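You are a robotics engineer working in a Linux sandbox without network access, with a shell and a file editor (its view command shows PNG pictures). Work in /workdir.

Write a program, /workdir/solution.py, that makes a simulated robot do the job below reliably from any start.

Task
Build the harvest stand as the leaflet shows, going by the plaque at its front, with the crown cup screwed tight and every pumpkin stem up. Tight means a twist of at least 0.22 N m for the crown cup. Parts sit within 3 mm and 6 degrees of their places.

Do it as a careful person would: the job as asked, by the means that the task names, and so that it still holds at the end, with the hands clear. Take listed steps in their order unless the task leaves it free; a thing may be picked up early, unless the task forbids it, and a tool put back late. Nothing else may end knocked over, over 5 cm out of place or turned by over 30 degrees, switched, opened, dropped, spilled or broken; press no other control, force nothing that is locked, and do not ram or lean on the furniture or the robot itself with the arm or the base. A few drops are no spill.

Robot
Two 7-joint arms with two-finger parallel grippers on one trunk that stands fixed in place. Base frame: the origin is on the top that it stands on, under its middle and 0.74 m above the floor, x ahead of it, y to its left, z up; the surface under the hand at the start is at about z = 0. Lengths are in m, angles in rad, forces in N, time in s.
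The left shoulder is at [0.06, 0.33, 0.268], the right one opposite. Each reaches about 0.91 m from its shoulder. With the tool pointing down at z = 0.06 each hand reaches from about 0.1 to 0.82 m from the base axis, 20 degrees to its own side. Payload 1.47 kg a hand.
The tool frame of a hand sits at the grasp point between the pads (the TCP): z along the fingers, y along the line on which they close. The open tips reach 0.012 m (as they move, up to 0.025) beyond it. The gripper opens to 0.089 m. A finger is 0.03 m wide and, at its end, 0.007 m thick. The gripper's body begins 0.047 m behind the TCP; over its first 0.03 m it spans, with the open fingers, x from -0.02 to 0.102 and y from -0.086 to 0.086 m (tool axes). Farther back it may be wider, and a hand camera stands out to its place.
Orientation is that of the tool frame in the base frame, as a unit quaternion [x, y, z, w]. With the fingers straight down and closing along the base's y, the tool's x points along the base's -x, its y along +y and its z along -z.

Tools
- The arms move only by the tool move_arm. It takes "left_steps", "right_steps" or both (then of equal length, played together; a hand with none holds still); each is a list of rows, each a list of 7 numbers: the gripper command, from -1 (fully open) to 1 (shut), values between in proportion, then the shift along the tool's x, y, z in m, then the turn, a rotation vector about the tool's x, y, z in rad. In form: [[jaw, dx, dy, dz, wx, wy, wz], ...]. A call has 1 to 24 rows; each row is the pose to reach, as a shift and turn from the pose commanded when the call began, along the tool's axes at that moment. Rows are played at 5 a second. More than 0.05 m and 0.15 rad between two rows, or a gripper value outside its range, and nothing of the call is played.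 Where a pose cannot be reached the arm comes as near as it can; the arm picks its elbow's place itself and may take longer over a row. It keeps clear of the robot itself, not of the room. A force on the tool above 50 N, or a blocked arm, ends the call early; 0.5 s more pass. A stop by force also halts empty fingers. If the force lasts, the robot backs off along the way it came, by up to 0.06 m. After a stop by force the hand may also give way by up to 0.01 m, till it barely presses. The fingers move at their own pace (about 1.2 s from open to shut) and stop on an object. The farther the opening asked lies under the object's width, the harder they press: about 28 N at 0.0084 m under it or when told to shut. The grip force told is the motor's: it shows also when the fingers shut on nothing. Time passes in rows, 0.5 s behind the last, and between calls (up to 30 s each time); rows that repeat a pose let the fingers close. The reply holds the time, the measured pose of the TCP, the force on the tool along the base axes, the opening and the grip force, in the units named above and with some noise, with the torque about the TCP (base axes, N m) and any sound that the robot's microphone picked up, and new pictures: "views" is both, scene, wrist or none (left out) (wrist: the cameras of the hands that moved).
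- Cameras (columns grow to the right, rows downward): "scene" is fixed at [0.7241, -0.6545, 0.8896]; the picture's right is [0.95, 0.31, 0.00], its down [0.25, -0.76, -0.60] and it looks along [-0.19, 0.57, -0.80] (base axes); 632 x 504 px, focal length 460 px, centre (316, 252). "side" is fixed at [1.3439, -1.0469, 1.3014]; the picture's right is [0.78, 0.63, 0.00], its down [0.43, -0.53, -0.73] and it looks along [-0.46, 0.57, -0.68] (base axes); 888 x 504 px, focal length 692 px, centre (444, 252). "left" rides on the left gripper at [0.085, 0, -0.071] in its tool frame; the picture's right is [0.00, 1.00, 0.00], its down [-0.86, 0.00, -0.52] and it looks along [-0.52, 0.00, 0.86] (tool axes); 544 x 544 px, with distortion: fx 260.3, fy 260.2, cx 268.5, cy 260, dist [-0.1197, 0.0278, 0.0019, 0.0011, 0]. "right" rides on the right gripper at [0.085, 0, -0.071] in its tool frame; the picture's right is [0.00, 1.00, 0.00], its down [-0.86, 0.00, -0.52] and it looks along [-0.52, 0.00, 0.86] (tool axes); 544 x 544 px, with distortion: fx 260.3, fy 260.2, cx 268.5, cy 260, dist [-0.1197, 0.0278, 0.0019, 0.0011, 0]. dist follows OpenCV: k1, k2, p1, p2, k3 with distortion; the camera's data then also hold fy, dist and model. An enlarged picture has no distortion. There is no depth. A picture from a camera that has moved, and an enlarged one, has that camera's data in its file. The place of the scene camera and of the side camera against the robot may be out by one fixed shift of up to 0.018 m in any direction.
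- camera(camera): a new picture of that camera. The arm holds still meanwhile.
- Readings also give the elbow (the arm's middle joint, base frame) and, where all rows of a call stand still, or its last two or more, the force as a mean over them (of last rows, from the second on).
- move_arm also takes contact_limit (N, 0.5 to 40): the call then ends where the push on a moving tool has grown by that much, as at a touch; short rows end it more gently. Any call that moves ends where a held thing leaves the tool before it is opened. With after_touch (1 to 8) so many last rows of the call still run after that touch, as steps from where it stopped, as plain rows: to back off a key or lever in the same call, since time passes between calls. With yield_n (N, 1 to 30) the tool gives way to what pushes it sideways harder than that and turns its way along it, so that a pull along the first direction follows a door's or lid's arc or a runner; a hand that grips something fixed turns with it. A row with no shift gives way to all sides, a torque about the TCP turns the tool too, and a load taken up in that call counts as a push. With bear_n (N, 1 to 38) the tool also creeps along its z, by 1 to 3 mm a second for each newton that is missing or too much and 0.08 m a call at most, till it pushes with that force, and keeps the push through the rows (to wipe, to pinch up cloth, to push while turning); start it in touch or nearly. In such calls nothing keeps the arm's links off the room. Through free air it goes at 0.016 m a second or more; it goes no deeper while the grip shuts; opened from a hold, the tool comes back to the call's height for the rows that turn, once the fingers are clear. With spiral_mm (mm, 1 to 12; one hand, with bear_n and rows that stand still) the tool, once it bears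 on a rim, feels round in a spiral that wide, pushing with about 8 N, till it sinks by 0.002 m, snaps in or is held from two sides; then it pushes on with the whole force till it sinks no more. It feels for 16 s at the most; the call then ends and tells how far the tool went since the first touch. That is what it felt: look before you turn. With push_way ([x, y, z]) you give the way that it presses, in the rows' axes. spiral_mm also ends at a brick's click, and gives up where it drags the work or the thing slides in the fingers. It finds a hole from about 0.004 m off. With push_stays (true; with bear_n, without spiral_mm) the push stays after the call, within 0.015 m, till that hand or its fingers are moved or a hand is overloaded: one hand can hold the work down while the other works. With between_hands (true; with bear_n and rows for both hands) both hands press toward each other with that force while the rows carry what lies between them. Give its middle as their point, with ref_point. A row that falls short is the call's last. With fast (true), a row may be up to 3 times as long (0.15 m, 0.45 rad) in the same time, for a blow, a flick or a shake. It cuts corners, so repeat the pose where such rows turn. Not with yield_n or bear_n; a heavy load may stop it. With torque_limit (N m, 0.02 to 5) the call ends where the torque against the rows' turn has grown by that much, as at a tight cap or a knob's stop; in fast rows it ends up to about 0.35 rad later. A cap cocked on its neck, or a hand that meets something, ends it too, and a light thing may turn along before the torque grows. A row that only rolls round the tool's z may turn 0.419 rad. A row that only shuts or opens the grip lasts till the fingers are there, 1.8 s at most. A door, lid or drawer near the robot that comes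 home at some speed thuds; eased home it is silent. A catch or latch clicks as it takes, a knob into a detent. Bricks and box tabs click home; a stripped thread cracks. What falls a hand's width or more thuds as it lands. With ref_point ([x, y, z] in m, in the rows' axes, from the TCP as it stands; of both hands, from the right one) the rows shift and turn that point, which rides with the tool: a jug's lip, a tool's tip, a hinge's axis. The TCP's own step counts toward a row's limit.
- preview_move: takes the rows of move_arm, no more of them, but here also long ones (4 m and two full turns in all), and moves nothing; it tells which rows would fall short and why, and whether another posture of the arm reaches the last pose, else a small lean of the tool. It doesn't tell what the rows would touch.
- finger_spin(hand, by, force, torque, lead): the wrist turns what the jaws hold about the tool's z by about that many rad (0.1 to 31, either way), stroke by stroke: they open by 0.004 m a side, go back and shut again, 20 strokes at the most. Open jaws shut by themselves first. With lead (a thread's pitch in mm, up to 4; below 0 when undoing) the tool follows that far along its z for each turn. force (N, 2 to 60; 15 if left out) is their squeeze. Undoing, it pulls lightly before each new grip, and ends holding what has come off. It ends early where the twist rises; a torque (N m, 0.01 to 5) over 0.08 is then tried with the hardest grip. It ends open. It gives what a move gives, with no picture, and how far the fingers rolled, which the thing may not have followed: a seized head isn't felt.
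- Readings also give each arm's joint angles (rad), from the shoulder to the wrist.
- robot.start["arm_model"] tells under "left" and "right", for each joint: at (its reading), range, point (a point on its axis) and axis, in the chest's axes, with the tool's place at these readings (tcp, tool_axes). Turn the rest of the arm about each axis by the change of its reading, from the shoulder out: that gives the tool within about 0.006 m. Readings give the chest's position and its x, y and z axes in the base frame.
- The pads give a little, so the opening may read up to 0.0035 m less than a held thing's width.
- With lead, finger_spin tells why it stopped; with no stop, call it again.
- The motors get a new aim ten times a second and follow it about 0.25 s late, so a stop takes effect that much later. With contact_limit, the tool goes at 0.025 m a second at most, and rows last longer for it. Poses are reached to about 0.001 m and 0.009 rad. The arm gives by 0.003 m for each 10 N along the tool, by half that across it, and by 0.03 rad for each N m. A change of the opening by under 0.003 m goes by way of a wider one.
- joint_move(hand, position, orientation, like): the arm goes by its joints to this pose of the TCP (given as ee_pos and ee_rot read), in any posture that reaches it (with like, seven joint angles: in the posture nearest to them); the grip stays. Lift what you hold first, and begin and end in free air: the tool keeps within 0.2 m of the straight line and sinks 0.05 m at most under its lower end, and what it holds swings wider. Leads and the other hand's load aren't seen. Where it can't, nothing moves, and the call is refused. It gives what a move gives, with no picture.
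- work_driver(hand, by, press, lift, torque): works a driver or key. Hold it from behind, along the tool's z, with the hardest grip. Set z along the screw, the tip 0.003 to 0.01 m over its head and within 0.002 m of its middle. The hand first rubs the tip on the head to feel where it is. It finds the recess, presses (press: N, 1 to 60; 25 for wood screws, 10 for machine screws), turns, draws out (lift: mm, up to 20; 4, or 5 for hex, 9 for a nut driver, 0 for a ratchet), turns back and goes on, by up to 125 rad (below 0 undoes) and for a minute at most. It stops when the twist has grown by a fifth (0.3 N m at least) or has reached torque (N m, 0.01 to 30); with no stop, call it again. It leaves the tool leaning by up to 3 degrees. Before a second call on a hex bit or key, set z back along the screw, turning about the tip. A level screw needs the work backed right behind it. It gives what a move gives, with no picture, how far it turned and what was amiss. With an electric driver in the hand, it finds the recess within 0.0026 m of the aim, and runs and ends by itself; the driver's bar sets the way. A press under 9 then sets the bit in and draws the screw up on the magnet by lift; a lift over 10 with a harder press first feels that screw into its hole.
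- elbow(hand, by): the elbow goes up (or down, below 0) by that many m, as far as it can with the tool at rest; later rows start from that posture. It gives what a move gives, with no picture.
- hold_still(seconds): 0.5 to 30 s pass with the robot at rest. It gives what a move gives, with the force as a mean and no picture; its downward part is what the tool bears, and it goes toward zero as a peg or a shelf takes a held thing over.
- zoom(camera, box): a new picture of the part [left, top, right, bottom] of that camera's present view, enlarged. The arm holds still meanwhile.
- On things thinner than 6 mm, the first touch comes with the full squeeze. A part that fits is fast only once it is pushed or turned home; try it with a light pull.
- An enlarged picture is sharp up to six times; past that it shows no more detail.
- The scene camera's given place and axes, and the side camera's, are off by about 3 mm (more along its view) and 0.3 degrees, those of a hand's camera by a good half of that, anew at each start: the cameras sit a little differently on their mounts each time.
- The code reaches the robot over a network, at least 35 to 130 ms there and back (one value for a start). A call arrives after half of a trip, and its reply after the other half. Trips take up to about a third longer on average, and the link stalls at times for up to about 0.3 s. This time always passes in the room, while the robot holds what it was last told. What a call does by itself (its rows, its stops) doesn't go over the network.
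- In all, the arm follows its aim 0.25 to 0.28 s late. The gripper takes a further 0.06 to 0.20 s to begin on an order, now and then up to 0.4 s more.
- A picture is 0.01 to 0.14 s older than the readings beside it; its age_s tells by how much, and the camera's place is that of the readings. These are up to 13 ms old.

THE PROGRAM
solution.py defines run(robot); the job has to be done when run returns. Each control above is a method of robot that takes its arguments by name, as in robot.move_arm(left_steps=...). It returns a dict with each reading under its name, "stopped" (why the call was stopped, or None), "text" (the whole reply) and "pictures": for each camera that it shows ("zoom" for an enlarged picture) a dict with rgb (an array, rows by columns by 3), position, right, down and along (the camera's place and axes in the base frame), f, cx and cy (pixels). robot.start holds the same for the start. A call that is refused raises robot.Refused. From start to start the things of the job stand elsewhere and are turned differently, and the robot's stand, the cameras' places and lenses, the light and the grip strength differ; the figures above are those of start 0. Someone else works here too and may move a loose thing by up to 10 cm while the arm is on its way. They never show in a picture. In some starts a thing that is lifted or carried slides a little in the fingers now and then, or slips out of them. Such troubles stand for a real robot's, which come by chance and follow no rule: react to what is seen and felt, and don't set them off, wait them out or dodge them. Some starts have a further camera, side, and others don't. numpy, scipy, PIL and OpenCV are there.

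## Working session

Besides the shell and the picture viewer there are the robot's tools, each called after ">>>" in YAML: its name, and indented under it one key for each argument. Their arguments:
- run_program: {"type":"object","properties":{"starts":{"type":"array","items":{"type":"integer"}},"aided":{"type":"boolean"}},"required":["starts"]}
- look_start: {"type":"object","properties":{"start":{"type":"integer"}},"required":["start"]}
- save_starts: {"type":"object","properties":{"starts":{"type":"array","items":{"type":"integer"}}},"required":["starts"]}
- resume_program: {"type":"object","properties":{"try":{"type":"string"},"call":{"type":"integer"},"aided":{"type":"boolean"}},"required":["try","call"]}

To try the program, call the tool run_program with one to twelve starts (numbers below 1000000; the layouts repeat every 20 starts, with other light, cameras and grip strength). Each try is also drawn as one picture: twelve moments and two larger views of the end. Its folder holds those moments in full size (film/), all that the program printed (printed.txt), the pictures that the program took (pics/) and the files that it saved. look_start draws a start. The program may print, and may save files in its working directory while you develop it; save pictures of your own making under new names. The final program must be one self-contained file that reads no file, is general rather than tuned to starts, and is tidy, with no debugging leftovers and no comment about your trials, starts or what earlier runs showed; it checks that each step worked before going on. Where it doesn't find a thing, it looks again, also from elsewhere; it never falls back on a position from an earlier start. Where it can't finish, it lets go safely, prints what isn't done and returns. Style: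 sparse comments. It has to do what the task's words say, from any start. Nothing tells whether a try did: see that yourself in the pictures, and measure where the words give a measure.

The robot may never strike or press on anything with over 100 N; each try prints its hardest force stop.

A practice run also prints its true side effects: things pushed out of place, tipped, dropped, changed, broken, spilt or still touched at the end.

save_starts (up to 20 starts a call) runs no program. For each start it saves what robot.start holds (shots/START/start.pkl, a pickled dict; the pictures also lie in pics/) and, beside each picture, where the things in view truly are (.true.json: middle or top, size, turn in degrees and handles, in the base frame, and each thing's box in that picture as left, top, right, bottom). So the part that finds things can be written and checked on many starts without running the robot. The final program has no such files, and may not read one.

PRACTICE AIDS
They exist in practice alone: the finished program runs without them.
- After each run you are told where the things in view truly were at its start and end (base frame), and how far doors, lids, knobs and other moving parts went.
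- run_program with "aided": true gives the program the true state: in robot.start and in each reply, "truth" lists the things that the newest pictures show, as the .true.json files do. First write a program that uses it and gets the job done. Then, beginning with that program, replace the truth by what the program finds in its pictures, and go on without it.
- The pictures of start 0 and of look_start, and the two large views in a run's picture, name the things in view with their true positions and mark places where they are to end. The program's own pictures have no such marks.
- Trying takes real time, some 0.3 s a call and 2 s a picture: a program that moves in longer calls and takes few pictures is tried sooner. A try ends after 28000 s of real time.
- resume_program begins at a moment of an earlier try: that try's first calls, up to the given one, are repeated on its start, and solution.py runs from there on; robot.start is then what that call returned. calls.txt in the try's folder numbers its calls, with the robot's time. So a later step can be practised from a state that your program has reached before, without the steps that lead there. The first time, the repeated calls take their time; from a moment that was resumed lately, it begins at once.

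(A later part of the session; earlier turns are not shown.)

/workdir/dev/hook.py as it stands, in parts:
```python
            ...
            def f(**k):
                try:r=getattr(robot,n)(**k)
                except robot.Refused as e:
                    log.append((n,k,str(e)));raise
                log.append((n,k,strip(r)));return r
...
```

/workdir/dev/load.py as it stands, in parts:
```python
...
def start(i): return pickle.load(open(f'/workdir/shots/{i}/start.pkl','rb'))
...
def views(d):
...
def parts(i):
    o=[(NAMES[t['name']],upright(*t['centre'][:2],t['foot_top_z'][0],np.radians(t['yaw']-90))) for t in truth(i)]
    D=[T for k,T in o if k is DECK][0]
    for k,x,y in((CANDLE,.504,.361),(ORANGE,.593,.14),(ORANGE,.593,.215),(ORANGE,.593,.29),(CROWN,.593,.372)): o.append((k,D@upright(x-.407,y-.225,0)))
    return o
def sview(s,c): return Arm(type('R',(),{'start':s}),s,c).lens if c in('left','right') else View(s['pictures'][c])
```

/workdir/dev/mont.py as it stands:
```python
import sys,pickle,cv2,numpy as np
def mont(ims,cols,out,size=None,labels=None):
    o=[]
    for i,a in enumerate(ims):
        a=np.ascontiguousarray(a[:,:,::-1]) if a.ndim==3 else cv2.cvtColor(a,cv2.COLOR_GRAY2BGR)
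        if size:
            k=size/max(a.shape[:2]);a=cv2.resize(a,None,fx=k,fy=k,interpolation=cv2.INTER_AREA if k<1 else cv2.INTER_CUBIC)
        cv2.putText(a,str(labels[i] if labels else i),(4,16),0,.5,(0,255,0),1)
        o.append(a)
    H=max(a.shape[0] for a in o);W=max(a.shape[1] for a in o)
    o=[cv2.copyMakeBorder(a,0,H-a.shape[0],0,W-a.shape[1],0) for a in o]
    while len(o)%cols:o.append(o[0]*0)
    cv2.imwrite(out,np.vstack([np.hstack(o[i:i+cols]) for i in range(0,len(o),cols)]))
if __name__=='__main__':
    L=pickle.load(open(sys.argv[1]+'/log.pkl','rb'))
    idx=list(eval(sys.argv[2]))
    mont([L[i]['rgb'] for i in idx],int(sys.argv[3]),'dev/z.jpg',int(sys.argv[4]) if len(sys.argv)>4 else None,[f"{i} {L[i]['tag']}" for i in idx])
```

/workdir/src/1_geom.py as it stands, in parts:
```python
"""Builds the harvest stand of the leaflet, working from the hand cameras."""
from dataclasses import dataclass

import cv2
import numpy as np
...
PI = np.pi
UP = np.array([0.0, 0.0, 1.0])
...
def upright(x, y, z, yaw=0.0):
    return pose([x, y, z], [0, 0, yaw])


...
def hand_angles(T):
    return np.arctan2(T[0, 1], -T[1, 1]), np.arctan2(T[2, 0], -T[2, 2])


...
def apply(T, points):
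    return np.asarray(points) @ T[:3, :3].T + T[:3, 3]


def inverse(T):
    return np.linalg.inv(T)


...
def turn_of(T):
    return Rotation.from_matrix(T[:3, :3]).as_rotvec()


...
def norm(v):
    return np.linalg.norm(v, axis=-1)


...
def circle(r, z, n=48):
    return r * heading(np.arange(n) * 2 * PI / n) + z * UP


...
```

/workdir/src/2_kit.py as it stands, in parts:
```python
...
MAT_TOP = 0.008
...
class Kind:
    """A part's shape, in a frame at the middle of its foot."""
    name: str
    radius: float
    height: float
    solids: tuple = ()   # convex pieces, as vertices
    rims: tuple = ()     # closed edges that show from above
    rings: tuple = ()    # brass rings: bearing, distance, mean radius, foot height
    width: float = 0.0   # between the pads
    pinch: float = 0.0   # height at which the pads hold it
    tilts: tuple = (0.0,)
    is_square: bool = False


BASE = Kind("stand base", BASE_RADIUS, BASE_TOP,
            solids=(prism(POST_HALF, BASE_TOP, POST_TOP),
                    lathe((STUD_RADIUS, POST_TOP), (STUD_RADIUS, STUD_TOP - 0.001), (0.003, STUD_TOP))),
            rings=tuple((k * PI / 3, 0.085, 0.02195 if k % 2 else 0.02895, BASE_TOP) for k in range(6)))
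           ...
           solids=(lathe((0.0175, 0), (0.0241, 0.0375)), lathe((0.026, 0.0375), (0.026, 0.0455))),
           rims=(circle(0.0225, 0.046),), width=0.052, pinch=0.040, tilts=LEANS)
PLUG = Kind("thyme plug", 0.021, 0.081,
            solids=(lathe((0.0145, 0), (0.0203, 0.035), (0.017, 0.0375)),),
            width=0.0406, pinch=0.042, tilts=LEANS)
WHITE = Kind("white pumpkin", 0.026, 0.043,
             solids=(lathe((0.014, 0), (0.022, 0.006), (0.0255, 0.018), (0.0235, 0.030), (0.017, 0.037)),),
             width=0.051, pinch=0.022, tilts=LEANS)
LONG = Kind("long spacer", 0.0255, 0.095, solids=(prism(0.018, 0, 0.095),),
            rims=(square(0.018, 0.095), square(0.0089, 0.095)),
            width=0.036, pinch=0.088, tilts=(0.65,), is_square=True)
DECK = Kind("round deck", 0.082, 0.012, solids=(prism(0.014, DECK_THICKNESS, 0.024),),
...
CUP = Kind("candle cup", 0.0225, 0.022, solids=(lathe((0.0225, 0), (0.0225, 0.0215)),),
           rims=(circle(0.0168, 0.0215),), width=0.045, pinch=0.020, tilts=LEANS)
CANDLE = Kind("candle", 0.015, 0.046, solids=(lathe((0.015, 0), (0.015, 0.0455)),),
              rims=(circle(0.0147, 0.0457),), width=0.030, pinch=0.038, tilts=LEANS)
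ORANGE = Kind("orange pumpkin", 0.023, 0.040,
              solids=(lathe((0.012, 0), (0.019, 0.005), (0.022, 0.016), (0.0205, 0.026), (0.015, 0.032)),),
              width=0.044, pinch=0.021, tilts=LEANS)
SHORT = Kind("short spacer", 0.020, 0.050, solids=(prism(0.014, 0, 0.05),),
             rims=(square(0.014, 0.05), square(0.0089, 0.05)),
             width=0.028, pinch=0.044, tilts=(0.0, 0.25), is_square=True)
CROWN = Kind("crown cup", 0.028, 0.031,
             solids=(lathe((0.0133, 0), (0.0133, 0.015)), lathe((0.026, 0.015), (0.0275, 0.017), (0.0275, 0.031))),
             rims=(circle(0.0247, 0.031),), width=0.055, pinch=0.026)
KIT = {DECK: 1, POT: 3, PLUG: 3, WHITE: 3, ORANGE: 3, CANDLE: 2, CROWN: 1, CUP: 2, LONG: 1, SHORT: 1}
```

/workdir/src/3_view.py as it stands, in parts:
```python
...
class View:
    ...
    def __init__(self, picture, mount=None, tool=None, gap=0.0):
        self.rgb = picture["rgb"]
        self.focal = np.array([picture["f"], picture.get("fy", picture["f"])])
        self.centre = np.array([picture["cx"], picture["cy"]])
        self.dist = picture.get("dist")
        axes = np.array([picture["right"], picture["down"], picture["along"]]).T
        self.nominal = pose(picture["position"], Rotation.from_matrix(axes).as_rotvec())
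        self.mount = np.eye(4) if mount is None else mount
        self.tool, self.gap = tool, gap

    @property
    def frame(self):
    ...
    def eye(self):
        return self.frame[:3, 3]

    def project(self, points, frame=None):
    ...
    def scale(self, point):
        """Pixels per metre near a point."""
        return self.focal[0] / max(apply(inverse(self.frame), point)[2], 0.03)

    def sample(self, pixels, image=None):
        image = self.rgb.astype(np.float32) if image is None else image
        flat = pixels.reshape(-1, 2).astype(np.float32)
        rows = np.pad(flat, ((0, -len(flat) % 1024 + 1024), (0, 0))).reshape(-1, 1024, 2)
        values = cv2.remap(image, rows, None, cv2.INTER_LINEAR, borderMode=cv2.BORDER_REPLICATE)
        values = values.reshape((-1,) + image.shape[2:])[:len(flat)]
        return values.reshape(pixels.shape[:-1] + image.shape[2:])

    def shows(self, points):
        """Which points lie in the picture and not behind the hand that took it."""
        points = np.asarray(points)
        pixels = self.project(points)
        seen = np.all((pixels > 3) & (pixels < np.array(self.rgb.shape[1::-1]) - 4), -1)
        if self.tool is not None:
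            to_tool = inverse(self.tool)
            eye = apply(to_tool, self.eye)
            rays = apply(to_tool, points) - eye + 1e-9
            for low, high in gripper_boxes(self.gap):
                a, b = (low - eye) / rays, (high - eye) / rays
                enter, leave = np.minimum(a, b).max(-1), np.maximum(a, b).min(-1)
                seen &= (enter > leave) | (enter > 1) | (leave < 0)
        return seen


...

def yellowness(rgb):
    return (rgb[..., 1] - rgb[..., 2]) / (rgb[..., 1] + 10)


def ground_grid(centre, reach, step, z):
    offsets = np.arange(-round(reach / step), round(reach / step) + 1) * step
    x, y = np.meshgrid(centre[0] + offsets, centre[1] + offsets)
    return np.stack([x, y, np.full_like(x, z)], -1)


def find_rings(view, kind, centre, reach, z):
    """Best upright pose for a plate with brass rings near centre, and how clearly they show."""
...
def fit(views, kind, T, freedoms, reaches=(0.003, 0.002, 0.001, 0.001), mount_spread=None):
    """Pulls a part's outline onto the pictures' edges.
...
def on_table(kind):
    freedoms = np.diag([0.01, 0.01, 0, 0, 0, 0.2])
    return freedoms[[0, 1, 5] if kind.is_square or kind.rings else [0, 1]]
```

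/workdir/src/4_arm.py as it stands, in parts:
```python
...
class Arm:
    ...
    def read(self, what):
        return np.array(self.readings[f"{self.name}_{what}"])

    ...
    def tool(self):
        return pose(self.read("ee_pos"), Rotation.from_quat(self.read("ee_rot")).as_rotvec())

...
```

```bash
cd /workdir; python3 - <<'E'
import re
s=open('src/2_kit.py').read()
s=s.replace('''    width: float = 0.0   # between''','''    marks: tuple = ()    # colour and points that have it, the main colour first
    width: float = 0.0   # between''')
def add(anchor,m):
    global s
    assert s.count(anchor)==1,anchor
    s=s.replace(anchor,'marks='+m+',\n           '+anchor)
add('width=0.052,','(("pale", circle(0.024, 0.045, 12)), ("grey", circle(0.007, 0.042, 8)), ("grey", circle(0.002, 0.042, 4)))')
add('width=0.0406,','(("green", circle(0.009, 0.072, 12)),)')
add('width=0.051,','(("pale", circle(0.018, 0.028, 12)), ("stem", circle(0.002, 0.040, 4)))')
add('width=0.036,','(("wood", circle(0.015, 0.095, 12)), ("hole", circle(0.005, 0.095, 8)))')
add('width=0.045,','(("yellow", circle(0.0195, 0.021, 16)),)')
add('width=0.030,','(("wax", np.vstack([circle(0.011, 0.044, 8), circle(0.011, 0.015, 8)])),)')
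add('width=0.044,','(("orange", circle(0.016, 0.020, 16)),)')
add('width=0.028, pinch=0.044','(("wood", circle(0.0125, 0.05, 12)), ("hole", circle(0.005, 0.05, 8)))')
add('width=0.055,','(("yellow", np.vstack([circle(0.025, 0.029, 16), circle(0.01, 0.029, 4)])),)')
open('src/2_kit.py','w').write(s)
s=open('src/3_view.py').read()
s=s.replace('''        self.tool, self.gap = tool, gap
''','''        self.tool, self.gap = tool, gap
        self.cast = np.array([0.11, 0.09])
''')
s=s.replace('''    def shows(self, points):''','''    @cached_property
    def colours(self):
        """How much each pixel is of each colour, judged against the cast of the base plate."""
        logs = np.log(cv2.GaussianBlur(self.rgb.astype(np.float32), (0, 0), 0.8) + 8)
        red = logs[..., 0] - logs[..., 1] - float(self.cast[0])
        warm = logs[..., 1] - logs[..., 2] - float(self.cast[1])
        size = int(0.035 * self.scale(self.eye * [1, 1, 0] + 0.04 * UP)) | 1
        light = logs[..., 1] - cv2.blur(logs[..., 1], (4 * size, 4 * size))
        dip = cv2.morphologyEx(logs[..., 1], cv2.MORPH_CLOSE, np.ones((size, size))) - logs[..., 1]
        grey = ramp(warm + red, 0.26, 0.12) * ramp(red, -0.2, -0.12)
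        yellow = ramp(warm, 0.33, 0.5) * ramp(red, -0.1, -0.02) * ramp(red, 0.38, 0.28)
        return {"grey": grey, "pale": grey * ramp(light, -0.1, 0.2), "stem": ramp(warm, 0.12, 0.28),
                "yellow": yellow, "wax": yellow * ramp(light, -0.1, 0.25),
                "green": ramp(warm, 0.25, 0.4) * ramp(red, -0.02, -0.1),
                "orange": ramp(warm, 0.35, 0.5) * ramp(red, 0.25, 0.35),
                "wood": ramp(warm, 0.08, 0.18) * ramp(warm, 0.52, 0.42) * ramp(light, -0.5, -0.2),
                "hole": ramp(dip, 0.25, 0.7) * ramp(warm, 0.55, 0.42) * ramp(light, -0.2, -0.6)}

    def shows(self, points):''')
s=s.replace('''def yellowness(rgb):''','''def ramp(x, zero, one):
    return np.clip((x - zero) / (one - zero), 0, 1)


def yellowness(rgb):''')
s+='''def colour_score(views, kind, feet):
    """How well the colours fit an upright part at each of these places."""
    total, count = 0.0, 0.0
    for view in views:
        middle = feet + kind.height / 2 * UP
        seen = view.shows(middle[..., None, :] + circle(kind.radius, 0, 4)).all(-1)
        score = 1.0
        for colour, points in kind.marks:
            score = score * view.sample(view.project(feet[..., None, :] + points), view.colours[colour]).mean(-1)
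        if not kind.is_square:
            around = circle(kind.radius + 0.006, 0, 12)
            beyond = (middle - view.eye) @ around.T > 0
            points = feet[..., None, :] + around + beyond[..., None] * kind.height * UP
            score = score * (1 - 0.8 * view.sample(view.project(points), view.colours[kind.marks[0][0]]).mean(-1))
        total, count = total + seen * score, count + seen
    return total / np.maximum(count, 1)


def find_upright(views, kind, centre, reach, z=MAT_TOP, most=5):
    """Upright parts of a kind near centre, as (score, pose), the best first."""
    if kind.rings:
        score, T = max((find_rings(view, kind, centre, reach, z) for view in views), key=lambda found: found[0])
        return [(score, fit(views, kind, T, on_table(kind))[0])] if score > 0.25 else []
    step = 0.003 if reach > 0.05 else 0.0015
    grid = ground_grid(centre, reach, step, z)
    scores = cv2.GaussianBlur(colour_score(views, kind, grid), (0, 0), 0.003 / step)
    found = []
    for _ in range(most):
        peak = np.unravel_index(scores.argmax(), scores.shape)
        if scores[peak] < 0.15:
            break
        foot = grid[peak]
        scores[norm(grid - foot) < 0.03] = 0
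        showing = [view for view in views if view.shows(foot + kind.height / 2 * UP)]
        yaws = np.arange(4) * PI / 8 if kind.is_square else [0.0]
        fits = [fit(showing, kind, upright(*foot, yaw), on_table(kind), (0.004, 0.003, 0.002, 0.002)) for yaw in yaws]
        T, match = max(fits, key=lambda result: result[1])
        found.append((float(np.sqrt(colour_score(showing, kind, T[:3, 3]) * match)), T))
    return sorted(found, key=lambda result: -result[0])


'''
open('src/3_view.py','w').write(s)
s=open('src/1_geom.py').read().replace('import dataclass\n','import dataclass\nfrom functools import cached_property\n');open('src/1_geom.py','w').write(s)
s=open('dev/load.py').read().replace('(CANDLE,.504,.361),(ORANGE,.593,.14),(ORANGE,.593,.215),(ORANGE,.593,.29),(CROWN,.593,.372)','(CANDLE,.505,.35),(ORANGE,.6,.135),(ORANGE,.6,.209),(ORANGE,.6,.282),(CROWN,.593,.363)');open('dev/load.py','w').write(s)
E
cat > dev/det.py <<'E'
from load import *
import collections
MS=np.array([0.003, 0.003, 0.004, 0.004, 0.004, 0.004])
TP=collections.defaultdict(list);FP=collections.defaultdict(list)
def cast(v,B):
    g=np.log(np.median(v.sample(v.project(apply(B,circle(.04,.024)))),0)+8);return np.array([g[0]-g[1],g[1]-g[2]])
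def test(W,P,tag):
    for k in KIT:
        F=find_upright(W,k,W[0].eye,.33,most=6)
        for kk,T in P:
            if kk is k and norm((T[:3,3]-W[0].eye)[:2])<.3 and all(w.shows(apply(T,circle(k.radius+.005,k.height/2))).all() for w in W):
                TP[k.name].append((round(max([s for s,A in F if norm((A-T)[:2,3])<.012],default=0),2),tag))
        for s,A in F:
            kk,T=min(P,key=lambda p:norm((p[1]-A)[:2,3])-p[0].radius);d=norm((T-A)[:2,3])
            if not(kk is k and d<.012): FP[k.name].append((round(s,2),kk.name[:8] if d<kk.radius+.015 else '-',tag))
for i in (0,1,17):
  for h in('left','right'):
    W=[v for v in views(f'runs/006_start{i}') if v.hand==h]
    P=parts(i);B,_=fit(W[:3],BASE,[T for k,T in P if k is BASE][0],on_table(BASE),(.006,.004,.003,.002,.001,.001,.001),MS)
    for v in W:v.mount=W[0].mount;v.cast=cast(W[0],B)
    print([cast(v,B).round(2).tolist() for v in W[:3]])
    test([W[4],W[6]],P,f'S{i}{h[0]}')
for i in range(20):
    s=start(i);P=parts(i)
    for c in('left','right'):
        v=sview(s,c);v.cast=cast(v,[T for k,T in P if k is BASE][0]) if (i,c)!=(17,'right') else v.cast;test([v],P,f'{i}{c[0]}')
for k in KIT:
    a=sorted(TP[k.name]);print(k.name,len(a),a[:3],a[len(a)//2][0],[s for s,t in a if t[0]=='S']);f={}
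    for s,n,t in sorted(FP[k.name]):f[n]=(s,t)
    print('   FP',{a:b for a,b in f.items() if b[0]>.3})
E
time python3 dev/det.py
```

```text
[[0.14000000059604645, 0.14000000059604645], [0.12999999523162842, 0.14000000059604645], [0.11999999731779099, 0.12999999523162842]]
[[0.20000000298023224, 0.1599999964237213], [0.20000000298023224, 0.1599999964237213], [0.20000000298023224, 0.14000000059604645]]
[[0.10000000149011612, 0.09000000357627869], [0.10000000149011612, 0.07999999821186066], [0.12999999523162842, 0.10999999940395355]]
[[0.12999999523162842, 0.09000000357627869], [0.11999999731779099, 0.09000000357627869], [0.14000000059604645, 0.09000000357627869]]
[[0.23999999463558197, 0.10999999940395355], [0.23000000417232513, 0.10999999940395355], [0.2199999988079071, 0.10999999940395355]]
[[0.11999999731779099, 0.07000000029802322], [0.10999999940395355, 0.07000000029802322], [0.11999999731779099, 0.07999999821186066]]
round deck 21 [(0.56, '5l'), (0.6, '16l'), (0.66, '0l')] 0.78 [0.76, 0.84, 0.89]
   FP {'round de': (0.49, '5r')}
thumb pot 16 [(0.85, '11r'), (0.85, '8r'), (0.87, '15r')] 0.91 [0.91, 0.91, 0.93, 0.93, 0.93, 0.95, 0.95, 0.97]
   FP {'stand ba': (0.44, 'S0l'), '-': (0.53, '3l'), 'round de': (0.49, '12r'), 'white pu': (0.53, '17r'), 'thumb po': (0.55, '9r')}
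thyme plug 35 [(0.71, '15r'), (0.71, '8r'), (0.72, 'S1r')] 0.8 [0.72, 0.75, 0.77, 0.78, 0.82, 0.82, 0.83, 0.84]
   FP {'thyme pl': (0.69, '9r'), '-': (0.42, '19l')}
white pumpkin 47 [(0.62, 'S17r'), (0.63, '8r'), (0.64, '8r')] 0.81 [0.62, 0.64, 0.68, 0.72, 0.74, 0.77, 0.78, 0.81]
   FP {'round de': (0.48, '7r'), 'stand ba': (0.53, '3l'), '-': (0.43, '3r')}
orange pumpkin 54 [(0.71, '0l'), (0.71, '0l'), (0.72, '14l')] 0.82 [0.82, 0.83, 0.83, 0.83, 0.85, 0.85, 0.85, 0.87]
   FP {'orange p': (0.66, '3l'), 'candle c': (0.65, '16r'), '-': (0.4, '12r'), 'crown cu': (0.45, 'S1l')}
candle 41 [(0.79, '14l'), (0.79, '2l'), (0.8, 'S17l')] 0.9 [0.8, 0.8, 0.81, 0.81, 0.86, 0.88]
   FP {'candle c': (0.57, '8l'), '-': (0.33, '8l'), 'crown cu': (0.59, '8l'), 'candle': (0.6, '10l')}
crown cup 7 [(0.64, '19l'), (0.67, '15l'), (0.67, 'S17l')] 0.7 [0.67, 0.7, 0.77]
   FP {'-': (0.36, '2r'), 'round de': (0.37, '15r'), 'candle': (0.45, '16l'), 'candle c': (0.51, '13l'), 'stand ba': (0.43, '4r'), 'crown cu': (0.59, '3l')}
candle cup 48 [(0.65, '19l'), (0.68, 'S1l'), (0.7, '17l')] 0.84 [0.68, 0.75, 0.82, 0.83, 0.84, 0.89]
   FP {'candle': (0.58, '16l'), 'crown cu': (0.66, '11l'), 'candle c': (0.59, '8r'), '-': (0.36, '5r'), 'stand ba': (0.51, '4r'), 'round de': (0.36, '13r'), 'short sp': (0.35, 'S17l')}
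long spacer 18 [(0.66, '16l'), (0.81, '14l'), (0.83, '11l')] 0.91 []
   FP {'-': (0.48, '1r'), 'stand ba': (0.51, '11r'), 'orange p': (0.44, '1l'), 'white pu': (0.47, '2r'), 'candle': (0.37, '6l'), 'round de': (0.31, '0l'), 'thumb po': (0.37, '12r'), 'long spa': (0.42, '5l'), 'short sp': (0.48, '15l'), 'thyme pl': (0.38, '16r'), 'candle c': (0.4, '13l')}
short spacer 19 [(0.68, '3l'), (0.75, '19l'), (0.8, 'S0l')] 0.87 [0.8]
   FP {'-': (0.42, '1l'), 'thyme pl': (0.45, '16r'), 'candle c': (0.34, '1l'), 'stand ba': (0.45, '10l'), 'white pu': (0.42, '2r'), 'round de': (0.78, '12l'), 'long spa': (0.51, '0l'), 'orange p': (0.47, '1l'), 'short sp': (0.32, '0l'), 'crown cu': (0.31, '14l'), 'candle': (0.32, '15l')}
real	2m52.783s
user	2m42.799s
sys	0m11.085s
```

```bash
cd /workdir; cat > dev/a.py <<'E'
from load import *
np.set_printoptions(suppress=True,precision=1)
for i in (0,1,17):
  for h in('left','right'):
    W=[v for v in views(f'runs/006_start{i}') if v.hand==h]+[sview(start(i),h)]
    a=np.arctan2(.5175,.8557);N=np.eye(4);N[:3,:3]=np.array([[0,1,0],[-np.cos(a),0,-np.sin(a)],[-np.sin(a),0,np.cos(a)]]).T;N[:3,3]=[.085,0,-.071]
    print(i,h)
    for v in [W[k] for k in(0,1,2,3,5,7)]:
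        E=v.tool@N;print('  ',v.tool[:3,3]*1000,'%.1f'%hand_angles(v.tool)[0],(v.nominal-E)[:3,3]*1000,turn_of(v.nominal@inverse(E))*1000)
for i in range(6):
    print(*[(inverse(v.tool)@v.nominal)[:3,3]*1000 for v in (sview(start(i),'left'),sview(start(i),'right'))])
E
python3 dev/a.py
```

```text
0 left
   [496.6 -33.  308.9] -2.6 [0.8 1.4 0.7] [-1.8  0.5  0.6]
   [500.5 -65.4 308.8] -0.7 [ 0.8  1.5 -0.3] [-2.5  0.6  0.1]
   [474.7 -37.  308.4] 1.2 [0.9 1.1 0. ] [-0.4 -0.9 -0.8]
   [483.6 252.6 379.4] -1.0 [ 0.4  0.7 -0.2] [-0.7 -0.2 -1.7]
   [489.1 271.5 379.4] 0.3 [ 1.   1.2 -0.1] [-2.9 -0.4 -1.4]
   [406.3 221.9 278.8] 3.1 [ 0.5  0.7 -0. ] [-0.6  1.5 -0.2]
0 right
   [494.7 -57.8 307.7] 2.5 [ 0.6 -0.   0.3] [-0.8  0.6  0.1]
   [503.  -22.8 309.2] 0.6 [ 0.7 -0.5 -0.4] [-0.4  0.8 -0.7]
   [474.9 -46.8 308.3] -1.3 [ 0.2 -0.8 -0.1] [ 0.1 -0.8 -1.7]
   [ 484.6 -343.5  379.3] 1.0 [ 0.8 -0.7 -0.1] [-1.   1.8 -1.3]
   [ 489.8 -361.7  379.4] -0.3 [ 0.7 -0.4  0. ] [-2.6 -1.  -1.3]
   [380.4 -93.1 339.9] 3.1 [ 0.5 -0.5  0.1] [-0.9  0.4 -0.8]
1 left
   [480.  -23.6 310.7] -2.6 [ 0.9 -0.4  0.1] [-1.4  1.   0.1]
   [485.3 -57.6 308.8] -0.7 [ 0.6 -0.7 -0.1] [-0.7  0.2 -1.2]
   [462.9 -29.3 309.9] 1.2 [ 1.1 -0.7 -0.2] [0.7 0.1 1.4]
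   [348.3 155.8 379.6] -0.2 [ 0.8 -0.4 -0. ] [-0.1 -0.3  1.3]
   [343.8 218.7 380.1] 0.4 [ 0.9 -0.5 -0. ] [-0.8  0.7  0.6]
   [434.5 256.7 250.8] -3.1 [ 0.6 -0.5 -0.3] [-0.4  0.7 -0.5]
1 right
   [482.4 -48.6 307.6] 2.5 [-0.1 -0.4 -0.1] [-0.8 -0.2  0.1]
   [487.8 -13.1 308.1] 0.6 [-0.5 -0.5 -0.1] [-1.2 -0.5  1. ]
   [461.2 -38.7 309.4] -1.3 [-0.3 -0.5 -0.1] [-0.8 -0.4  0.5]
   [ 587.4 -185.6  379.5] 2.6 [-0.1 -0.2 -0.1] [ 1.3  1.2 -0.2]
   [ 725.9 -225.2  350.9] 0.5 [-0.4 -0.7  0.2] [ 0.2 -1.5 -0.7]
   [ 371.8 -122.4  325.4] 3.1 [-0.2 -0.3  0. ] [-0.5  0.9  1.1]
17 left
   [460.3 -32.8 306.8] -2.7 [-0.6  0.7  0.2] [-1.4  1.8 -0.2]
   [462.7 -66.1 309.1] -0.8 [-0.5  0.5 -0.3] [-1.4  0.2 -0.2]
   [438.2 -38.1 309.8] 1.1 [-0.3  0.6  0. ] [ 1.   1.  -0.6]
   [326.4 148.8 378.7] -0.2 [-0.6  0.6 -0.1] [-2.2  1.2 -1.1]
   [346.8 265.4 379.1] 0.6 [-0.5  0.9 -0.2] [-1.1 -0.5  0.1]
   [424.6 184.1 287.7] 3.1 [-0.6  0.6  0. ] [-1.2  1.   0.1]
17 right
   [459.8 -55.6 311.3] 2.5 [ 0.1  0.4 -0.5] [ 0.5  0.8 -1. ]
   [466.4 -19.7 309.6] 0.7 [0.4 0.4 0.4] [-0.6 -0.   0.1]
   [439.5 -45.7 309. ] -1.2 [0.5 0.  0. ] [-0.4  1.5 -0.1]
   [ 584.1 -175.6  378.9] 2.3 [0.  0.4 0. ] [-0.9  0.5  1. ]
   [ 652.1 -264.1  364.3] 0.5 [ 0.5  0.4 -0.2] [ 0.4  1.2 -0.1]
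   [ 374.7 -578.2  367.5] 3.1 [-0.1  0.3 -0.2] [-0.6  1.7 -0.2]
[ 84.5   0.7 -71. ] [ 84.5  -0.5 -71.1]
[ 84.4  -0.5 -70.7] [ 85.2  -0.3 -71. ]
[ 85.2  -0.2 -70.3] [ 85.4  -0.3 -71.1]
[ 85.5  -0.6 -71.2] [ 85.3   0.5 -70.7]
[ 84.8  -0.8 -70.8] [ 85.6  -0.1 -71. ]
[ 86.   -0.9 -71. ] [ 85.5   0.4 -70.9]
```

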